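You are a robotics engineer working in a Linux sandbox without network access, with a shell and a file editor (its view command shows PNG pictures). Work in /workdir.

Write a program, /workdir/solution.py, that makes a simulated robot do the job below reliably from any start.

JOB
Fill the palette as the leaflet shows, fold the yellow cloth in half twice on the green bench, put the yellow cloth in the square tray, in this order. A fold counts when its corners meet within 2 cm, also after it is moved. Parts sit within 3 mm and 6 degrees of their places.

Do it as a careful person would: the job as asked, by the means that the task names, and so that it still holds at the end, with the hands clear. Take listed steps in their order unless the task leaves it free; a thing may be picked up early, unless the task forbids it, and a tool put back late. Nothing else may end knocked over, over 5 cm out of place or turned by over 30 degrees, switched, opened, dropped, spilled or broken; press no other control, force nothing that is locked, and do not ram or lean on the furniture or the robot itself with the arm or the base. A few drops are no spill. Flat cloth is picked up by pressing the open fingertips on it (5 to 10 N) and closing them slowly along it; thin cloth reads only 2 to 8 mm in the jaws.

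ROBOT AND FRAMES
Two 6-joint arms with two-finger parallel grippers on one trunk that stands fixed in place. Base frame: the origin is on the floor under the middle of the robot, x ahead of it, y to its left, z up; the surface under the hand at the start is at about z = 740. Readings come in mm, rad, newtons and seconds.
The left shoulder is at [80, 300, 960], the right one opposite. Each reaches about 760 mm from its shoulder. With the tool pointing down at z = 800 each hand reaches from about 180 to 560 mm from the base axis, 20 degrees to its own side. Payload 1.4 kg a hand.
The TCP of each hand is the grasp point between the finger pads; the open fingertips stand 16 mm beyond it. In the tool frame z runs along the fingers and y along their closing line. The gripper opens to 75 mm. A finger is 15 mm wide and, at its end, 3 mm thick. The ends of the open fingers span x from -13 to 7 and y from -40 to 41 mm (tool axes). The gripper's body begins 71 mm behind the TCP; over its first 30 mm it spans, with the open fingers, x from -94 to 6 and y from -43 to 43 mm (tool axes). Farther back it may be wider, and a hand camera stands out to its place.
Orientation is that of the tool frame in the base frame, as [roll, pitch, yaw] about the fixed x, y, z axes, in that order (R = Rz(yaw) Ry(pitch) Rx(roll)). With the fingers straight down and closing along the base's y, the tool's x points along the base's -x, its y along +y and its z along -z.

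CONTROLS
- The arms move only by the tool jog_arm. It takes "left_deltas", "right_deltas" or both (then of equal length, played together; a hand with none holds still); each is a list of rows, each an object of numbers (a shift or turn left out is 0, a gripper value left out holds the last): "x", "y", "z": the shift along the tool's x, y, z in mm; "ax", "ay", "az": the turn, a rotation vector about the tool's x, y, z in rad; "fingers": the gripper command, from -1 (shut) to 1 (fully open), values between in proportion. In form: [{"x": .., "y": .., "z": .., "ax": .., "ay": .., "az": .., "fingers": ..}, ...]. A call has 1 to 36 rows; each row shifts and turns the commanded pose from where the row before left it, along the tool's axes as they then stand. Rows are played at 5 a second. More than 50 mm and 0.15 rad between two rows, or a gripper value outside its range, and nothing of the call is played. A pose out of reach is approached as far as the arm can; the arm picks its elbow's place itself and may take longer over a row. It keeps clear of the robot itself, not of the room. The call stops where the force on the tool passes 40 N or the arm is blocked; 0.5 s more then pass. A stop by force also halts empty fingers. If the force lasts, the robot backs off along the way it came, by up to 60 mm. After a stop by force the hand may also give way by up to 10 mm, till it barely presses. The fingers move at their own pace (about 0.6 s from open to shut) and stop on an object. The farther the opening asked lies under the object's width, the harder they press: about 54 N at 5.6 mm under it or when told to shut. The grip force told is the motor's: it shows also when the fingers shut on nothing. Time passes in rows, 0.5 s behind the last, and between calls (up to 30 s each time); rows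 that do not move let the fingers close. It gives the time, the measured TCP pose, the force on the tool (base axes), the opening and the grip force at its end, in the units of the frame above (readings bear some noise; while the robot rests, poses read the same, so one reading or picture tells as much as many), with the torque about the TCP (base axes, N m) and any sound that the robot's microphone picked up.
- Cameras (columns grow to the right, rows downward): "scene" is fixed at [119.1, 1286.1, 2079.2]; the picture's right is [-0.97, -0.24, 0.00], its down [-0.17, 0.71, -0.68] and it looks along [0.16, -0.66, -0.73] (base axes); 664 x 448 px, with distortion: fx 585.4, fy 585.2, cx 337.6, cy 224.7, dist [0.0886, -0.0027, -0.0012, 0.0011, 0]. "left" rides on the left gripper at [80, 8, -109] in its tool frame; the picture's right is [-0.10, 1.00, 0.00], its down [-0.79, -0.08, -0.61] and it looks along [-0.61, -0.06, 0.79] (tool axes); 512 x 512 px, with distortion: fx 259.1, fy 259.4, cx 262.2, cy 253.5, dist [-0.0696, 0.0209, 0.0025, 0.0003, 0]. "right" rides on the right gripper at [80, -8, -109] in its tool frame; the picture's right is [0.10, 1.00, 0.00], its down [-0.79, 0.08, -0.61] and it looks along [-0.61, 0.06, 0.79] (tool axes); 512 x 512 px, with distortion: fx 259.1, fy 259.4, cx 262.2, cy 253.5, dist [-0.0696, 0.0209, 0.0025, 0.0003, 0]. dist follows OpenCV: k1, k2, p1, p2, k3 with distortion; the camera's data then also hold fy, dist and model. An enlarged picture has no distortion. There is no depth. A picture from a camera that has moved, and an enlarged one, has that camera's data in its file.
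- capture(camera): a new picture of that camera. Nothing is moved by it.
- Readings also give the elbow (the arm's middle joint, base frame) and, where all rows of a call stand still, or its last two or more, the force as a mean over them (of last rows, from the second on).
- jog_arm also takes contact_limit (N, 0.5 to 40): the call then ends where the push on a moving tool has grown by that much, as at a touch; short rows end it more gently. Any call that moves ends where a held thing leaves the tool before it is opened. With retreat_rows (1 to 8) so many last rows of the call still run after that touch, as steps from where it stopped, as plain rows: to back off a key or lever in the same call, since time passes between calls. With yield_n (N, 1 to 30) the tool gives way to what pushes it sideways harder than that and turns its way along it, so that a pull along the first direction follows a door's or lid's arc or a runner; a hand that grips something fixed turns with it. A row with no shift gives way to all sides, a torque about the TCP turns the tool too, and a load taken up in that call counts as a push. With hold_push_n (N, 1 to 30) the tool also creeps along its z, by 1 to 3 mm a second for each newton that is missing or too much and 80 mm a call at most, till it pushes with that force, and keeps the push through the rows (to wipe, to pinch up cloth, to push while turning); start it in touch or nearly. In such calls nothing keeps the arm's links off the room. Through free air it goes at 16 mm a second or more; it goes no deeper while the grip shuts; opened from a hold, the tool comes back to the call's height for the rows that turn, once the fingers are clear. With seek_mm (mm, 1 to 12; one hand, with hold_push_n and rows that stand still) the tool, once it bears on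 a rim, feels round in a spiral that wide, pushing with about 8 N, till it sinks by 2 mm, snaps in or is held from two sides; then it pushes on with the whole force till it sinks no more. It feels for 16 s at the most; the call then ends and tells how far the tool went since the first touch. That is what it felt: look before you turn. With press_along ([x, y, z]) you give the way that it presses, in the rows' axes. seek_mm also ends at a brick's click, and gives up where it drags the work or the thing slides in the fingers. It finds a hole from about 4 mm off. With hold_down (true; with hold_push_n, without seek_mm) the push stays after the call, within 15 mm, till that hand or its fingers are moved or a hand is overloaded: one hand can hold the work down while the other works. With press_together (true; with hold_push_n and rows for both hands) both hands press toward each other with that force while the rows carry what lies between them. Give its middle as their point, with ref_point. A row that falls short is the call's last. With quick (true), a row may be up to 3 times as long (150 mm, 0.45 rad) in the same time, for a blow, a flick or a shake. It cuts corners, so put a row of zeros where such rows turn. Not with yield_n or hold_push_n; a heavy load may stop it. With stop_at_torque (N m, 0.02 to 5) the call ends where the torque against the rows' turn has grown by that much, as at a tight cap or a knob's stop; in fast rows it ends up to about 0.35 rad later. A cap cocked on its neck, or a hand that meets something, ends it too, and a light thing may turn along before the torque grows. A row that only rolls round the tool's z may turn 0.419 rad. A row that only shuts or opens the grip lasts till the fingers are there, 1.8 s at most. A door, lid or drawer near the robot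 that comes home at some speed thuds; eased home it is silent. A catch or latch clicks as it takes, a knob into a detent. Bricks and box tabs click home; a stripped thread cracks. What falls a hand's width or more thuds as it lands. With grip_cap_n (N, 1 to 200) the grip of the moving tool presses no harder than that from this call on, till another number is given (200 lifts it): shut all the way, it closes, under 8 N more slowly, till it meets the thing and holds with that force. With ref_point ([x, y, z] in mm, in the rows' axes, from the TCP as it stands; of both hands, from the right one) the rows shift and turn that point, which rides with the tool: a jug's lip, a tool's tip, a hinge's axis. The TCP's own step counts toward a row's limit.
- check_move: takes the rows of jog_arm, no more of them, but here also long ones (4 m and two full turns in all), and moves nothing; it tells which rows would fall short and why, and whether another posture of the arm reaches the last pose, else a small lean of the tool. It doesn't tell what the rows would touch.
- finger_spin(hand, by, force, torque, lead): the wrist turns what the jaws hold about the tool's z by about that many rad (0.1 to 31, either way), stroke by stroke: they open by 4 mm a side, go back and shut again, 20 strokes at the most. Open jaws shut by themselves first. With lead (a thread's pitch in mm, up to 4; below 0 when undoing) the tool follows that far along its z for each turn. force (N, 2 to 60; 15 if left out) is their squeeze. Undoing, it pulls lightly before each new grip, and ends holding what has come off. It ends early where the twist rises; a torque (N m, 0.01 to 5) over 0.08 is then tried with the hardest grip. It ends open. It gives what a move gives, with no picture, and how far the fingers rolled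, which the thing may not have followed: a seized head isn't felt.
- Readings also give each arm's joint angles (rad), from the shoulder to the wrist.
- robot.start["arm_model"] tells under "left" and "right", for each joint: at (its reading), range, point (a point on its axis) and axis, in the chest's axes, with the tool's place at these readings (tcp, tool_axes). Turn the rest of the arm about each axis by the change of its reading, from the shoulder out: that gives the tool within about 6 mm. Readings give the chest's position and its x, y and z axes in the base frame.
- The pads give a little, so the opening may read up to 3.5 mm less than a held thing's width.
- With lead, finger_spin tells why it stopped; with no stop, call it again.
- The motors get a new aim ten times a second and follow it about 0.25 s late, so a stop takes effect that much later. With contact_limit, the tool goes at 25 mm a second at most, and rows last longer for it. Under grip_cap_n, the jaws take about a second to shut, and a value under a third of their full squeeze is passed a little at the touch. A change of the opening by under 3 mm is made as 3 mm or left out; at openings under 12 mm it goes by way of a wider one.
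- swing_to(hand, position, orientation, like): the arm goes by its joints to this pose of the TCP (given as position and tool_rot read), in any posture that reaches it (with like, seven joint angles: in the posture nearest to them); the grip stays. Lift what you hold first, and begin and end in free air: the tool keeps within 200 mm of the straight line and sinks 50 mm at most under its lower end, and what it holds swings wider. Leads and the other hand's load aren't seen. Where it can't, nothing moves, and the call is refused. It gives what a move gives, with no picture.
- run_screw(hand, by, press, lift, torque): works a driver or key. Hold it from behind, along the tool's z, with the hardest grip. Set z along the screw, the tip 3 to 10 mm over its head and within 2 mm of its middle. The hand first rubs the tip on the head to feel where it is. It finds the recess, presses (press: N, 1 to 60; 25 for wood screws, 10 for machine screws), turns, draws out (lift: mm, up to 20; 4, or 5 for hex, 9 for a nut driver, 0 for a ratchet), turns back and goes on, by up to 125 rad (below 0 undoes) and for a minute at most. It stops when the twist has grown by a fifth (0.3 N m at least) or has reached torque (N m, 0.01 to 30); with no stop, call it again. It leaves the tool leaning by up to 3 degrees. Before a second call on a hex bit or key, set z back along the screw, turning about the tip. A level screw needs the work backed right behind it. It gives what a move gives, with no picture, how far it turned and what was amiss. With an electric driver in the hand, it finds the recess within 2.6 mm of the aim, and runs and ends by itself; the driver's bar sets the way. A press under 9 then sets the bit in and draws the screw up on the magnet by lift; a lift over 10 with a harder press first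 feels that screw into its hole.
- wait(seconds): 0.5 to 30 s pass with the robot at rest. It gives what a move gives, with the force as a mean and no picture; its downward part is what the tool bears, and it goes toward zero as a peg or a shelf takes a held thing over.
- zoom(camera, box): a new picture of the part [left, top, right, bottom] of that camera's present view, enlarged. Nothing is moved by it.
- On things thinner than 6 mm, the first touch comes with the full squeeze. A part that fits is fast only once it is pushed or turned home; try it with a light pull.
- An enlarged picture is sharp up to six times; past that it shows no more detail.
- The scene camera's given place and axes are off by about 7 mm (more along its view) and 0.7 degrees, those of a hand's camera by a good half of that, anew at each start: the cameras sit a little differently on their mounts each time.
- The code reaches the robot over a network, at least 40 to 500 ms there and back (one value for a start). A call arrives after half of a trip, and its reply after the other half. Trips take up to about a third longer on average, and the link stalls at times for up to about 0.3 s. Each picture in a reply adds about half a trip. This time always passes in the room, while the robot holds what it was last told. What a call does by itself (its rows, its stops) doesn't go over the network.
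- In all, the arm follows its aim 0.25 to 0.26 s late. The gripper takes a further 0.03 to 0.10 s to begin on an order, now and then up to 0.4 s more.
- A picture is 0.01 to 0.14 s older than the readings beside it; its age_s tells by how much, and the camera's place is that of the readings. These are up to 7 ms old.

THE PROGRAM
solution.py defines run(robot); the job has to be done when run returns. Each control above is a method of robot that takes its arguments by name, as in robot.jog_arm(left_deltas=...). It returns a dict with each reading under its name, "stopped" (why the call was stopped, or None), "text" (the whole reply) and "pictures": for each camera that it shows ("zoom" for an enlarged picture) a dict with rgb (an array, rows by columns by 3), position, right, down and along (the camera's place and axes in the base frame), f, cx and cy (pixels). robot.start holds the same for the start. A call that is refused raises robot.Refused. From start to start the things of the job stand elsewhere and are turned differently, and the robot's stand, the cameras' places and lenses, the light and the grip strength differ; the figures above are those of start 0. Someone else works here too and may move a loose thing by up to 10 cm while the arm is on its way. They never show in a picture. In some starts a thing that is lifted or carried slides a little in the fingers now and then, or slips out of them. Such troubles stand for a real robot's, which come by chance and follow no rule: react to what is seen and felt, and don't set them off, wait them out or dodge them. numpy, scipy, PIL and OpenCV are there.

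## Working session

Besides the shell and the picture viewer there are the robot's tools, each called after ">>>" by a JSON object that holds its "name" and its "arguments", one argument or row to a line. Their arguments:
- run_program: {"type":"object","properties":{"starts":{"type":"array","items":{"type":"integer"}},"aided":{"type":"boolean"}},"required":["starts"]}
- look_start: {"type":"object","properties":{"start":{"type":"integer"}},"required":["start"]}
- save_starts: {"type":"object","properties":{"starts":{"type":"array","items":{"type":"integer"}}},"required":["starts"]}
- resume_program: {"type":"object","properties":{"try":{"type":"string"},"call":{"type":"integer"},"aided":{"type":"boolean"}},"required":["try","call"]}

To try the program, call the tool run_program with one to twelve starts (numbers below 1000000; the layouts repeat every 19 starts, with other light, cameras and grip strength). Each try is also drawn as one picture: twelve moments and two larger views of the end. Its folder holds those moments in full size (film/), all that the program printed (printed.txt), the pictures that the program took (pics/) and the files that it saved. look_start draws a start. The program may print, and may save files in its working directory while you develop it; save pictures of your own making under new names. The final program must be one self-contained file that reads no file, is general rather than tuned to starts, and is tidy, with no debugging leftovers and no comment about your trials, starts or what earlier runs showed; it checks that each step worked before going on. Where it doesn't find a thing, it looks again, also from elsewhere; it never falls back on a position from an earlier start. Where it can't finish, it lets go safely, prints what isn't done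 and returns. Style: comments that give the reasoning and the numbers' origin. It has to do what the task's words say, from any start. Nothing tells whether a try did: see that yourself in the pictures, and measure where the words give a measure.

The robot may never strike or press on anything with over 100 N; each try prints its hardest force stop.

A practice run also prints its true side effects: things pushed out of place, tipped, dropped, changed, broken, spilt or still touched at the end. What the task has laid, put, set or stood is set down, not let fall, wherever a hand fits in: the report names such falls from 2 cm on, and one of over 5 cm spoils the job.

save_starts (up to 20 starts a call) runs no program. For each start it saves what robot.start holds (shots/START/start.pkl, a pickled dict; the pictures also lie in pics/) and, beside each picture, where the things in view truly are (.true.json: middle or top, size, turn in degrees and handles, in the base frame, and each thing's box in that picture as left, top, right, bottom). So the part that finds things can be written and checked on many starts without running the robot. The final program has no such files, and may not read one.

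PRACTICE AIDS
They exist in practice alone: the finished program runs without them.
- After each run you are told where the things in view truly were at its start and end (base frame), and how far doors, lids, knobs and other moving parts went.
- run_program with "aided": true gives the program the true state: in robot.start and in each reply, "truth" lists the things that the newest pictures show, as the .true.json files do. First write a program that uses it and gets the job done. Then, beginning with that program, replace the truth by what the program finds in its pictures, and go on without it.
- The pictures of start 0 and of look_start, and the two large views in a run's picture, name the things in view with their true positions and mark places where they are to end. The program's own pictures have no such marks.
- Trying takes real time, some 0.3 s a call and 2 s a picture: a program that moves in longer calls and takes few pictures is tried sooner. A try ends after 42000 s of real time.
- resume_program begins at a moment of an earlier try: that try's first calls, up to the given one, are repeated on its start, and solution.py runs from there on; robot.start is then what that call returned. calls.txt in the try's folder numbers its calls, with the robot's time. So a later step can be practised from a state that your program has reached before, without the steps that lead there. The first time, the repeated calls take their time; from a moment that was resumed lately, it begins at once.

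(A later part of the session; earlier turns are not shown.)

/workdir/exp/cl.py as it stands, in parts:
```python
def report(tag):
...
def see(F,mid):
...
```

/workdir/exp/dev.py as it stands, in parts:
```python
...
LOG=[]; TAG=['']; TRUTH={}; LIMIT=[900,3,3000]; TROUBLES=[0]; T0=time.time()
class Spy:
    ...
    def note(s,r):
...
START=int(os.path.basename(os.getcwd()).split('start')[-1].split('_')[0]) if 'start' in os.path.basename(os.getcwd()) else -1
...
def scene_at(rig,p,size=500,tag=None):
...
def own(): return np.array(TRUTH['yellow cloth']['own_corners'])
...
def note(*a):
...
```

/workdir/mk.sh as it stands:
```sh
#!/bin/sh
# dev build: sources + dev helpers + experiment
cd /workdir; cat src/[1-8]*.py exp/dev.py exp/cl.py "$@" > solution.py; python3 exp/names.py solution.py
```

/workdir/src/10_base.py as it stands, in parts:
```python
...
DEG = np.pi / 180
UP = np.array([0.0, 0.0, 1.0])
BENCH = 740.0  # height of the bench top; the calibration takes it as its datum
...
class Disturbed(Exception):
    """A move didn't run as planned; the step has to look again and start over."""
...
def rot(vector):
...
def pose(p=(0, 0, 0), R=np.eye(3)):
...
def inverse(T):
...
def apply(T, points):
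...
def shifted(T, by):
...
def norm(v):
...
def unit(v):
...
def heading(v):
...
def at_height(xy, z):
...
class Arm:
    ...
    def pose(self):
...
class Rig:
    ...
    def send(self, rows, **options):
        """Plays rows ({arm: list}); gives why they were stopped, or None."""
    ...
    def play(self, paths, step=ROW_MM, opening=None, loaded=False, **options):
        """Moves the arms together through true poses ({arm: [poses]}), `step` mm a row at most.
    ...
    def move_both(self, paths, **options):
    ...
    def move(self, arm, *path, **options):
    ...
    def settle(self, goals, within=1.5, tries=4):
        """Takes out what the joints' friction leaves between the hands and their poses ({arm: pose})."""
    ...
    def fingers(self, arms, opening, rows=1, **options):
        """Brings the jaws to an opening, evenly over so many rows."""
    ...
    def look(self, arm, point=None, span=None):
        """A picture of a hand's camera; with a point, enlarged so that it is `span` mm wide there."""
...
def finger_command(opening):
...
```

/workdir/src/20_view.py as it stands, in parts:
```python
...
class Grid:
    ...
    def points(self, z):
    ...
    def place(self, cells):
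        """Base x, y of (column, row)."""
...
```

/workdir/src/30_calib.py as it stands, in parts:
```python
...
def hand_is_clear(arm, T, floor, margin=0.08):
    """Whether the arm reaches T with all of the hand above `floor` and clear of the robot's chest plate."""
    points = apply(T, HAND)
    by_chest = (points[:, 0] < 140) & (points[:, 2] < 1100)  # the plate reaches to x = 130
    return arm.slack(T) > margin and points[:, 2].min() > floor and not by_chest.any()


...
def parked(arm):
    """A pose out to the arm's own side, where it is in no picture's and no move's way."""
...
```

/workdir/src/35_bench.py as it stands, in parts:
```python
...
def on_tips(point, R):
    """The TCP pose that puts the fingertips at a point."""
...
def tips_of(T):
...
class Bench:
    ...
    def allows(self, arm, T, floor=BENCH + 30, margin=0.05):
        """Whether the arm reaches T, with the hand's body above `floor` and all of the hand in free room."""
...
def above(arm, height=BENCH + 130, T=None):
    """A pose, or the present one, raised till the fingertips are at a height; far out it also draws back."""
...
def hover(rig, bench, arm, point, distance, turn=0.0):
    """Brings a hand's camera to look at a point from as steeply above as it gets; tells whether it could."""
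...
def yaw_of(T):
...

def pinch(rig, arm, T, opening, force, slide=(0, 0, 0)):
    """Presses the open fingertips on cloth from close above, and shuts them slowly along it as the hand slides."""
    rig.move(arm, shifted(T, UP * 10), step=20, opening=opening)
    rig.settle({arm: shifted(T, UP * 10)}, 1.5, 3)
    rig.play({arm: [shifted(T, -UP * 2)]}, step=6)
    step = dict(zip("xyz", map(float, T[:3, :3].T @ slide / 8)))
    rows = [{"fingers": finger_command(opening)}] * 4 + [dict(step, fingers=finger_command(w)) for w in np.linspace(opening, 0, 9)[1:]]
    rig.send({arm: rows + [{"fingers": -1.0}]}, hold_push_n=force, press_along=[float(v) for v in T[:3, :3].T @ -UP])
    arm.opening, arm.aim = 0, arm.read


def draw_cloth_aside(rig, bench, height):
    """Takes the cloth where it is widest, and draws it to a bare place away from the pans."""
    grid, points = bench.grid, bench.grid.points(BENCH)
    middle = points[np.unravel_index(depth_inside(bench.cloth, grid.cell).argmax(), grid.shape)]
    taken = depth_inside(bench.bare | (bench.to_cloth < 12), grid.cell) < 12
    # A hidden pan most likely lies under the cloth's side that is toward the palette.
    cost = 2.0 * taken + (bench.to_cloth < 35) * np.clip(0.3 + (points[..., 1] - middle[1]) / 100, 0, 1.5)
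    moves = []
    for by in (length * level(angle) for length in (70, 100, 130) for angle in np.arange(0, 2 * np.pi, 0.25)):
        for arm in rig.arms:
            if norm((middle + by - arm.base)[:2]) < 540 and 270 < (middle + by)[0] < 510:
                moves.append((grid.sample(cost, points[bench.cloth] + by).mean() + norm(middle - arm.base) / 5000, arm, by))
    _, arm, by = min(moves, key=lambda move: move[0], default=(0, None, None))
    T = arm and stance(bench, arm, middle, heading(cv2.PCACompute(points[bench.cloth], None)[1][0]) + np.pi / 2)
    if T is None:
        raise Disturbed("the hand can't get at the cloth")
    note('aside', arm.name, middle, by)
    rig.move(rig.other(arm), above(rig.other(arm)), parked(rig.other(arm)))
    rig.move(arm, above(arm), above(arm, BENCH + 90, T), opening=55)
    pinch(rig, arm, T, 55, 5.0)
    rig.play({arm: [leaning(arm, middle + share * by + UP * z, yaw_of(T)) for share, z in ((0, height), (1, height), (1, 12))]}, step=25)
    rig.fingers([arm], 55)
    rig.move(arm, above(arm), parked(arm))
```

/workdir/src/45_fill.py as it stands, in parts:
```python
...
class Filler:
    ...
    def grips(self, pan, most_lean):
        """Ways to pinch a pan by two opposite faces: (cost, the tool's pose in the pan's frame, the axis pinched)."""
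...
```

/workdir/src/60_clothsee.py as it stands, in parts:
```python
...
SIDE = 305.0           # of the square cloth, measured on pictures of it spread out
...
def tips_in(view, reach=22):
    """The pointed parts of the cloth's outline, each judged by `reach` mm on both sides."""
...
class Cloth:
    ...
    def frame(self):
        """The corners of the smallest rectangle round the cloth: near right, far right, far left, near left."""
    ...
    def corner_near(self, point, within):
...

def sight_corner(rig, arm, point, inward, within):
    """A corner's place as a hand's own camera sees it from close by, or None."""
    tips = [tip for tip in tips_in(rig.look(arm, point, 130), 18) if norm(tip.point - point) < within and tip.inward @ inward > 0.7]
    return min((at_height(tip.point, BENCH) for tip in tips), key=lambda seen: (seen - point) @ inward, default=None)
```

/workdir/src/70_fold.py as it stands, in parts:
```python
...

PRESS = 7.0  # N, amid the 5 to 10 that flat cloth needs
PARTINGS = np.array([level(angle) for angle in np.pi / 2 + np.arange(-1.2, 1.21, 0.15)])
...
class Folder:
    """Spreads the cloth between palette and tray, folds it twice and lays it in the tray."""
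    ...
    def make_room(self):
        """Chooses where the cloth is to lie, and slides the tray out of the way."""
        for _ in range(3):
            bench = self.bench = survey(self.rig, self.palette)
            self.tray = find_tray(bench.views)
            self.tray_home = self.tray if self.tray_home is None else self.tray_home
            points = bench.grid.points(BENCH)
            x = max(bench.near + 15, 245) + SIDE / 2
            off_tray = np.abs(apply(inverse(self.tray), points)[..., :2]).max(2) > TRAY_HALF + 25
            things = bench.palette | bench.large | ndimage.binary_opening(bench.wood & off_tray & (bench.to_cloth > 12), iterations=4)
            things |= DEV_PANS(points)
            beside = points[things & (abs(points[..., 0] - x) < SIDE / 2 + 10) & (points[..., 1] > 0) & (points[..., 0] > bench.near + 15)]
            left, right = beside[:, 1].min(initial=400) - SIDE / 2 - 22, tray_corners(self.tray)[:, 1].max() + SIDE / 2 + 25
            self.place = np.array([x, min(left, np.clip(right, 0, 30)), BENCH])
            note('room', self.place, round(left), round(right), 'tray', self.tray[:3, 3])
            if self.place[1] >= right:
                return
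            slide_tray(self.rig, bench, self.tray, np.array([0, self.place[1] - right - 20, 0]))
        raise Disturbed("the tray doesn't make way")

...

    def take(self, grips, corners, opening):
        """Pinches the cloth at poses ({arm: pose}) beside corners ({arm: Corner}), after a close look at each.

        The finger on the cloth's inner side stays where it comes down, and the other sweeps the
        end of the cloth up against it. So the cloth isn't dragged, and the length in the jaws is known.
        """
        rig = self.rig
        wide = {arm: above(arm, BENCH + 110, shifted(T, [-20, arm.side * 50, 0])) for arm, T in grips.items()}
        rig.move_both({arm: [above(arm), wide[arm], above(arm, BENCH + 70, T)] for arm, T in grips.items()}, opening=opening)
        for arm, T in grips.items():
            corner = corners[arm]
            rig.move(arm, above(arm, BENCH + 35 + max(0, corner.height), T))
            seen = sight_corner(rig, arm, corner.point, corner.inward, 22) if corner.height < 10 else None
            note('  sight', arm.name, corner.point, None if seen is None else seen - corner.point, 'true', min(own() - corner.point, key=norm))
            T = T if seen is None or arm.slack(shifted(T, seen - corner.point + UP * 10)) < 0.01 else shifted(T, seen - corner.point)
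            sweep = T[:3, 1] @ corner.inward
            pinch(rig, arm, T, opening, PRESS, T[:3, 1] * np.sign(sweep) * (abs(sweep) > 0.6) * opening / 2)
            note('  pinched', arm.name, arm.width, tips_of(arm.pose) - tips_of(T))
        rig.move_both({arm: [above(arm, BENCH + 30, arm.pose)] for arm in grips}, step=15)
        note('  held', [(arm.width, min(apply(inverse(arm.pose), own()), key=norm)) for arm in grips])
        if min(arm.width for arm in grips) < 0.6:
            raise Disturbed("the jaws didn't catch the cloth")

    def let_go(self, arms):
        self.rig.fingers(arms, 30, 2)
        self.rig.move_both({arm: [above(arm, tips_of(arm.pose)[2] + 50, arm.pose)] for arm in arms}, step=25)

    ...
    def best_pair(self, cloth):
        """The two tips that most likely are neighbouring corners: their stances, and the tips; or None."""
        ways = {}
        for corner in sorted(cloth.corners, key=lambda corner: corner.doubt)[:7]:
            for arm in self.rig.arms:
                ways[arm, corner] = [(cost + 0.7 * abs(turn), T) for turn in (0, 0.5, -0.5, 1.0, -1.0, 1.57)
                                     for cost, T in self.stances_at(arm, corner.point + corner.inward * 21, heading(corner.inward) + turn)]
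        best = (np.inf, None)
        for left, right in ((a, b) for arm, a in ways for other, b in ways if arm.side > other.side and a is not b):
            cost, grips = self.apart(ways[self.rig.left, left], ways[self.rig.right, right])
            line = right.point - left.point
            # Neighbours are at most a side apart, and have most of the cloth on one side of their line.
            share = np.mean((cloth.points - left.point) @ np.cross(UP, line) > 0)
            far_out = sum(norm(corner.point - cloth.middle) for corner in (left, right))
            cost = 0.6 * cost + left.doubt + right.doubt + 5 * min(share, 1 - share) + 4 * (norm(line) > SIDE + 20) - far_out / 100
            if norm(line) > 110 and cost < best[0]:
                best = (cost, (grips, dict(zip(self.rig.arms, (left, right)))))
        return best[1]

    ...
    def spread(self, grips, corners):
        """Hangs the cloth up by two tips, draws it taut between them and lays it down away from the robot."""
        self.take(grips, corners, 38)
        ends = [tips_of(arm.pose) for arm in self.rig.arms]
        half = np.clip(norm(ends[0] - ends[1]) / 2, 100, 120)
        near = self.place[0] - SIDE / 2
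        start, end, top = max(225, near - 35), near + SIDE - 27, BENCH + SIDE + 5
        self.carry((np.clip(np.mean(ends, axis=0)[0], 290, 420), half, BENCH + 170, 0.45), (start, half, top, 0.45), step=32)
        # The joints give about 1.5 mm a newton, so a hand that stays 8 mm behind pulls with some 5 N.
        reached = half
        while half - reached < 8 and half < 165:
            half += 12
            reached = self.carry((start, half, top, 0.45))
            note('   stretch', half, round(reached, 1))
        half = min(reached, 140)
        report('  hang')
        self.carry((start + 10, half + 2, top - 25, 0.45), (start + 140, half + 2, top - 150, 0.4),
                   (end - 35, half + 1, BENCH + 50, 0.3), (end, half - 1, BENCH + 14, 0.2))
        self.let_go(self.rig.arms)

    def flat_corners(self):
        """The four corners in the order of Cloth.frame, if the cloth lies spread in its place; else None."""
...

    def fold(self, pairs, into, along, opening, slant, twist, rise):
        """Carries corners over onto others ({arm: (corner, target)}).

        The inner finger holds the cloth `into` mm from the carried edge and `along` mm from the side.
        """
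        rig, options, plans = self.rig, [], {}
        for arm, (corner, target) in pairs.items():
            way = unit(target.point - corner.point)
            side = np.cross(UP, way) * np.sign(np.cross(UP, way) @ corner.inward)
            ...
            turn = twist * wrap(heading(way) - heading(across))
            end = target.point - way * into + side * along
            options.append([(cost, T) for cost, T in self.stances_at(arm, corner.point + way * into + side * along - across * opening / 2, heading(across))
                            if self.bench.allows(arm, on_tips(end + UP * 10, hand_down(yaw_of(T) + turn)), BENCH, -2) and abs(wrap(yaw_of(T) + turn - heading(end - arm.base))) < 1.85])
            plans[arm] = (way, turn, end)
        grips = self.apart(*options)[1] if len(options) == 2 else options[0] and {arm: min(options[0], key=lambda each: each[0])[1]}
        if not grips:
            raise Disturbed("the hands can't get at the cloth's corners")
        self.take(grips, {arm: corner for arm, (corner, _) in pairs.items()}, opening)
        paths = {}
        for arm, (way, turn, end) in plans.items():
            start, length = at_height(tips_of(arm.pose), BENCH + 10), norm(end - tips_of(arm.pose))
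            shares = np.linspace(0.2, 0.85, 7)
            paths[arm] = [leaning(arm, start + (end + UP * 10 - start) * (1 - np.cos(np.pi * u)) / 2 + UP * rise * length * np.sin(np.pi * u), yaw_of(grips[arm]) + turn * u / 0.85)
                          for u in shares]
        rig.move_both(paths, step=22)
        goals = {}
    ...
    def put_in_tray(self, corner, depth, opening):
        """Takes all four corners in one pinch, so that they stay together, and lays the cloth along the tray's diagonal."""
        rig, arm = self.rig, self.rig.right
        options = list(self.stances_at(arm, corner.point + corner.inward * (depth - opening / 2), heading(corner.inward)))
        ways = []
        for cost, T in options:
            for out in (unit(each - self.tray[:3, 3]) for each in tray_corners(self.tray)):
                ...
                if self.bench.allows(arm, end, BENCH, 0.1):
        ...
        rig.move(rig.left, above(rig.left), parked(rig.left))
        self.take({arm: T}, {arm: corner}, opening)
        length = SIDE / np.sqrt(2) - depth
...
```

View /workdir/v/a.png

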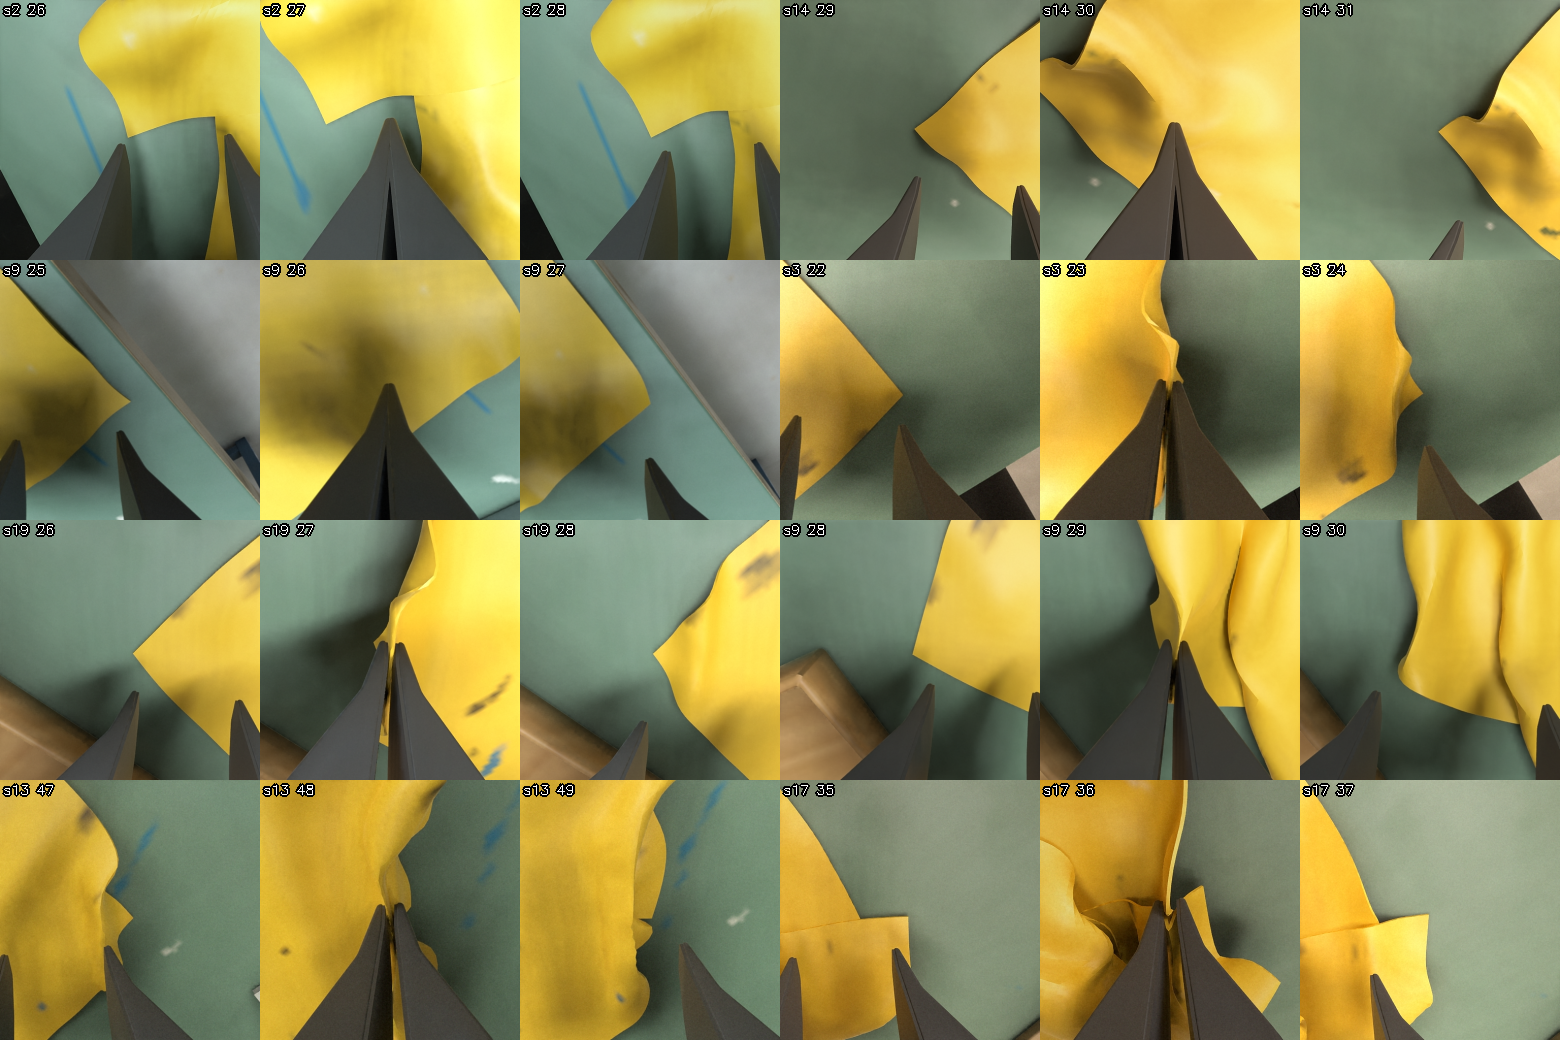

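```bash
cd /workdir
python3 - <<'E'
import re
p='src/30_calib.py'; s=open(p).read()
s=s.replace('''    by_chest = (points[:, 0] < 140) & (points[:, 2] < 1100)  # the plate reaches to x = 130
''','''    # The plate reaches to x = 130, and below z = 850 the robot keeps its hands beyond x = 152.
    by_chest = points[:, 0] < np.select([points[:, 2] < 850, points[:, 2] < 1100], [157, 140], 0)
''')
open(p,'w').write(s)
p='src/35_bench.py'; s=open(p).read()
a=s.index('def pinch('); b=s.index('def draw_cloth_aside')
s=s[:a]+'''def pinch(rig, arm, T, opening, force, slide=(0, 0, 0)):
    """Presses the open fingertips on cloth from close above, and shuts them slowly along it as the hand slides."""
    rig.move(arm, shifted(T, UP * 10), step=20, opening=opening)
    rig.settle({arm: shifted(T, UP * 10)}, 1.5, 3)
    rig.play({arm: [shifted(T, -UP * 2)]}, step=6)
    # The soft joints take two seconds to build up the push. The jaws shut by 4 mm a row, since they mangle steps under 3 mm.
    count = int(opening / 4)
    step = dict(zip("xyz", map(float, T[:3, :3].T @ slide / count)))
    rows = [{"fingers": finger_command(opening)}] * 10 + [dict(step, fingers=finger_command(w)) for w in np.linspace(opening, 0, count + 1)[1:]]
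    rig.send({arm: rows + [{"fingers": -1.0}]}, hold_push_n=force, press_along=[float(v) for v in T[:3, :3].T @ -UP])
    arm.opening, arm.aim = 0, arm.read


'''+s[b:]
open(p,'w').write(s)

p='src/60_clothsee.py'; s=open(p).read()
a=s.index('def sight_corner')
s=s[:a]+'''def sight_corner(rig, arm, point, inward, within):
    """A corner's place as a hand's own camera sees it from close by, or None."""
    tips = [tip for tip in tips_in(rig.look(arm, point, 140), 18) if norm(tip.point - point) < within and tip.inward @ inward > 0.7]
    tip = min(tips, key=lambda tip: tip.doubt + norm(tip.point - point) / 8, default=None)
    return tip and at_height(tip.point, BENCH)
'''
open(p,'w').write(s)

p='src/70_fold.py'; s=open(p).read()
a=s.index('    def take(self'); b=s.index('    def let_go')
s=s[:a]+'''    def catch(self, arm, T, corner, opening, layers):
        """Pinches the cloth beside a corner, after a close look at it, till the jaws hold a ridge of so many layers.

        The outer finger bears and sweeps the end of the cloth up against the inner one, which stays
        where it is. So the cloth isn't dragged, and the length in the jaws is known.
        """
        rig, point = self.rig, corner.point
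        sweep = T[:3, 1] @ corner.inward
        inward = T[:3, 1] * np.sign(sweep) * (abs(sweep) > 0.6)
        for attempt in range(4):
            rig.move(arm, above(arm, BENCH + 35 + max(0, corner.height), T), opening=opening)
            seen = sight_corner(rig, arm, point, corner.inward, 35 if attempt else 20) if corner.height < 7 else None
            note('  sight', arm.name, point, None if seen is None else seen - point, 'true', min(own() - point, key=norm))
            if seen is not None and self.bench.allows(arm, shifted(T, seen - point), BENCH + 25, 0.02):
                T, point = shifted(T, seen - point), seen
            tilt, deeper = DEV_PINCH(layers)
            G = on_tips(tips_of(T) + inward * deeper, rot(np.cross(inward, UP) * tilt) @ T[:3, :3])
            pinch(rig, arm, G, opening, PRESS, inward * opening / 2)
            slid, w0 = tips_of(arm.pose) - tips_of(G), arm.width
            rig.play({arm: [above(arm, BENCH + 22, arm.pose)]}, step=10)
            DEV_TRIAL(arm, corner, point, inward, attempt=attempt, layers=layers, tilt=tilt / DEG, deeper=deeper, open=opening, slid=slid @ inward, zp=slid[2], w0=w0, lean=np.arccos(-T[2, 2]))
            if arm.width > 2 * layers - 0.35 * layers:
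                return
            rig.fingers([arm], 30, 2)
            rig.move(arm, above(arm, BENCH + 40, arm.pose), step=15)
        raise Disturbed("the jaws don't catch the cloth")

    def take(self, grips, corners, opening, layers=1):
        """Pinches the cloth at poses ({arm: pose}) beside corners ({arm: Corner})."""
        wide = {arm: above(arm, BENCH + 110, shifted(T, [0, arm.side * 50, 0])) for arm, T in grips.items()}
        self.rig.move_both({arm: [above(arm), wide[arm], above(arm, BENCH + 70, T)] for arm, T in grips.items()}, opening=opening)
        for arm in sorted(grips, key=lambda arm: corners[arm].doubt, reverse=True):
            self.catch(arm, grips[arm], corners[arm], opening, layers)

'''+s[b:]
s=s.replace("PRESS = 7.0  # N, amid the 5 to 10 that flat cloth needs","PRESS = 8.0  # N, within the 5 to 10 that flat cloth needs")
s=s.replace("corner.point + corner.inward * 21, heading","corner.point + corner.inward * 23, heading")
s=s.replace("self.take(grips, corners, 38)","self.take(grips, corners, 40)")
s=s.replace("def fold(self, pairs, into, along, opening, slant, twist, rise):","def fold(self, pairs, into, along, opening, slant, twist, rise, layers=1):")
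s=s.replace("for arm, (corner, _) in pairs.items()}, opening)","for arm, (corner, _) in pairs.items()}, opening, layers)")
s=s.replace("self.take({arm: T}, {arm: corner}, opening)","self.take({arm: T}, {arm: corner}, opening, 3)")
s=s.replace("x = max(bench.near + 15, 245) + SIDE / 2","x = max(bench.near + 15, 255) + SIDE / 2")
s=s.replace("start, end, top = max(225, near - 35), near + SIDE - 27, BENCH + SIDE + 5","start, end, top = max(225, near - 45), near + SIDE - 22, BENCH + SIDE + 5")
s=s.replace("(end - 35, half + 1, BENCH + 50, 0.3), (end, half - 1, BENCH + 14, 0.2))","(end - 35, half + 1, BENCH + 50, 0.3), (end, half - 1, BENCH + 22, 0.2))")
s=s.replace("        report('  hang')\n        self.carry","        report('  hang'); scene_at(self.rig, np.array([start, self.place[1], BENCH + 170]), 520)\n        self.carry")
open(p,'w').write(s)
E
cat >> exp/cl.py <<'E'
import json
RNG=np.random.default_rng(START+1000*int(os.path.basename(os.getcwd())[:3]) if START>=0 else 0)
def DEV_PINCH(layers): return RNG.choice([0,1.5,3])*DEG, 0
def DEV_TRIAL(arm,corner,point,inward,**k):
    C=own(); s=np.sign(arm.pose[:3,1]@inward) or 1; H=apply(inverse(arm.pose),C)*[1,s,1]; H=H[np.argsort(norm(H))][:max(1,k['layers']+(k['layers']==3))]
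    k=dict(k,tag=TAG[0],arm=arm.name[0],x=point[0],y=point[1],doubt=corner.doubt,w1=arm.width,log=len(LOG)-1)
    k={a:(round(float(b),1) if not isinstance(b,str) else b) for a,b in k.items()}; k['held']=H.round().astype(int).tolist()
    print(json.dumps(k),file=open('trials.txt','a')); note('  pinch',k['arm'],'tilt',k['tilt'],k['w0'],k['w1'],k['held'])
class TrueCorner:
    def __init__(s,p,mid): s.point=at_height(p,BENCH); s.inward=unit(at_height(mid-p,0)); s.height=0; s.doubt=0
def true_flat():
    C=own(); S=norm(C-np.roll(C,1,0)); m=C.mean(0)
    if S.min()<275 or TRUTH['yellow cloth']['lies_open']<0.92 or C[:,2].max()>756: return None
    C=sorted(C,key=lambda c:heading(c-m))
    return [TrueCorner(c,m) for c in C] if abs(heading(C[1]-C[0]))<0.3 else None
E
cat > exp/e11.py <<'E'
VAR={0:0,2:1,3:2,9:3,19:1,13:0,16:2,17:3,14:1,21:0}
def main(rig,pal):
    LIMIT[:]=[520,4,3000]; F=Folder(rig,pal); TAG[0]='room'; F.make_room(); L,R=rig.arms; v=VAR[START]
    mid=F.bench.grid.points(BENCH)[F.bench.cloth].mean(0)
    for k in range(6):
        TAG[0]=f'spread{k}'; see(F,mid); C=F.flat_corners(); mid=F.place; note('FLAT',bool(C),bool(true_flat())); C=C or true_flat()
        if C or k==5: break
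        try:
            g,c=F.best_pair(F.cloth); note('PAIR',[x.point for x in c.values()],[round(yaw_of(T)/DEG) for T in g.values()]); F.spread(g,c)
        except Disturbed as e: note('TROUBLE',e); F.let_go(rig.arms)
    print('rounds',k,bool(C))
    if not C: return
    TAG[0]='fold1'; q=np.pi/4
    F.fold({L:(C[2],C[3]),R:(C[1],C[0])},*[(30,30,40,q,2),(40,16,38,0,0),(30,30,40,q,1),(36,16,40,0,0)][v],0.32)
    c=see(F,F.place-[75,0,0]); print('fold1',np.round(report('FOLD1')[:2]))
    f=c.frame(); a,b=[c.corner_near(p,35) or TrueCorner(p,c.middle) for p in (f[3],f[0])]; TAG[0]='fold2'; rig.move(R,parked(R))
    F.fold({L:(a,b)},*[(33,33,46,q,2),(42,30,44,0,0),(42,70,44,0,0),(42,50,44,0,0)][v],0.4,2)
    c=see(F,F.place-[75,75,0]); print('fold2',np.round(report('FOLD2')[-1]))
    p=c.frame()[0]; TAG[0]='tray'; F.put_in_tray(c.corner_near(p,35) or TrueCorner(p,c.middle),55,55)
    rig.move(R,above(R)); hover(rig,F.bench,R,F.tray[:3,3],330); rig.look(R,F.tray[:3,3],300); print('tray',np.round(report('TRAY')[-1]))
E
./mk.sh exp/e11.py; python3 - <<'E'
import numpy as np, cv2
# tilt sense: the inner finger (along +inward) must rise
inward=np.array([1.,0,0]); UP=np.array([0,0,1.]); print(cv2.Rodrigues(np.cross(inward,UP)*0.05)[0]@inward)
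E
```

```text
names ok
[0.99875026 0.         0.04997917]
```

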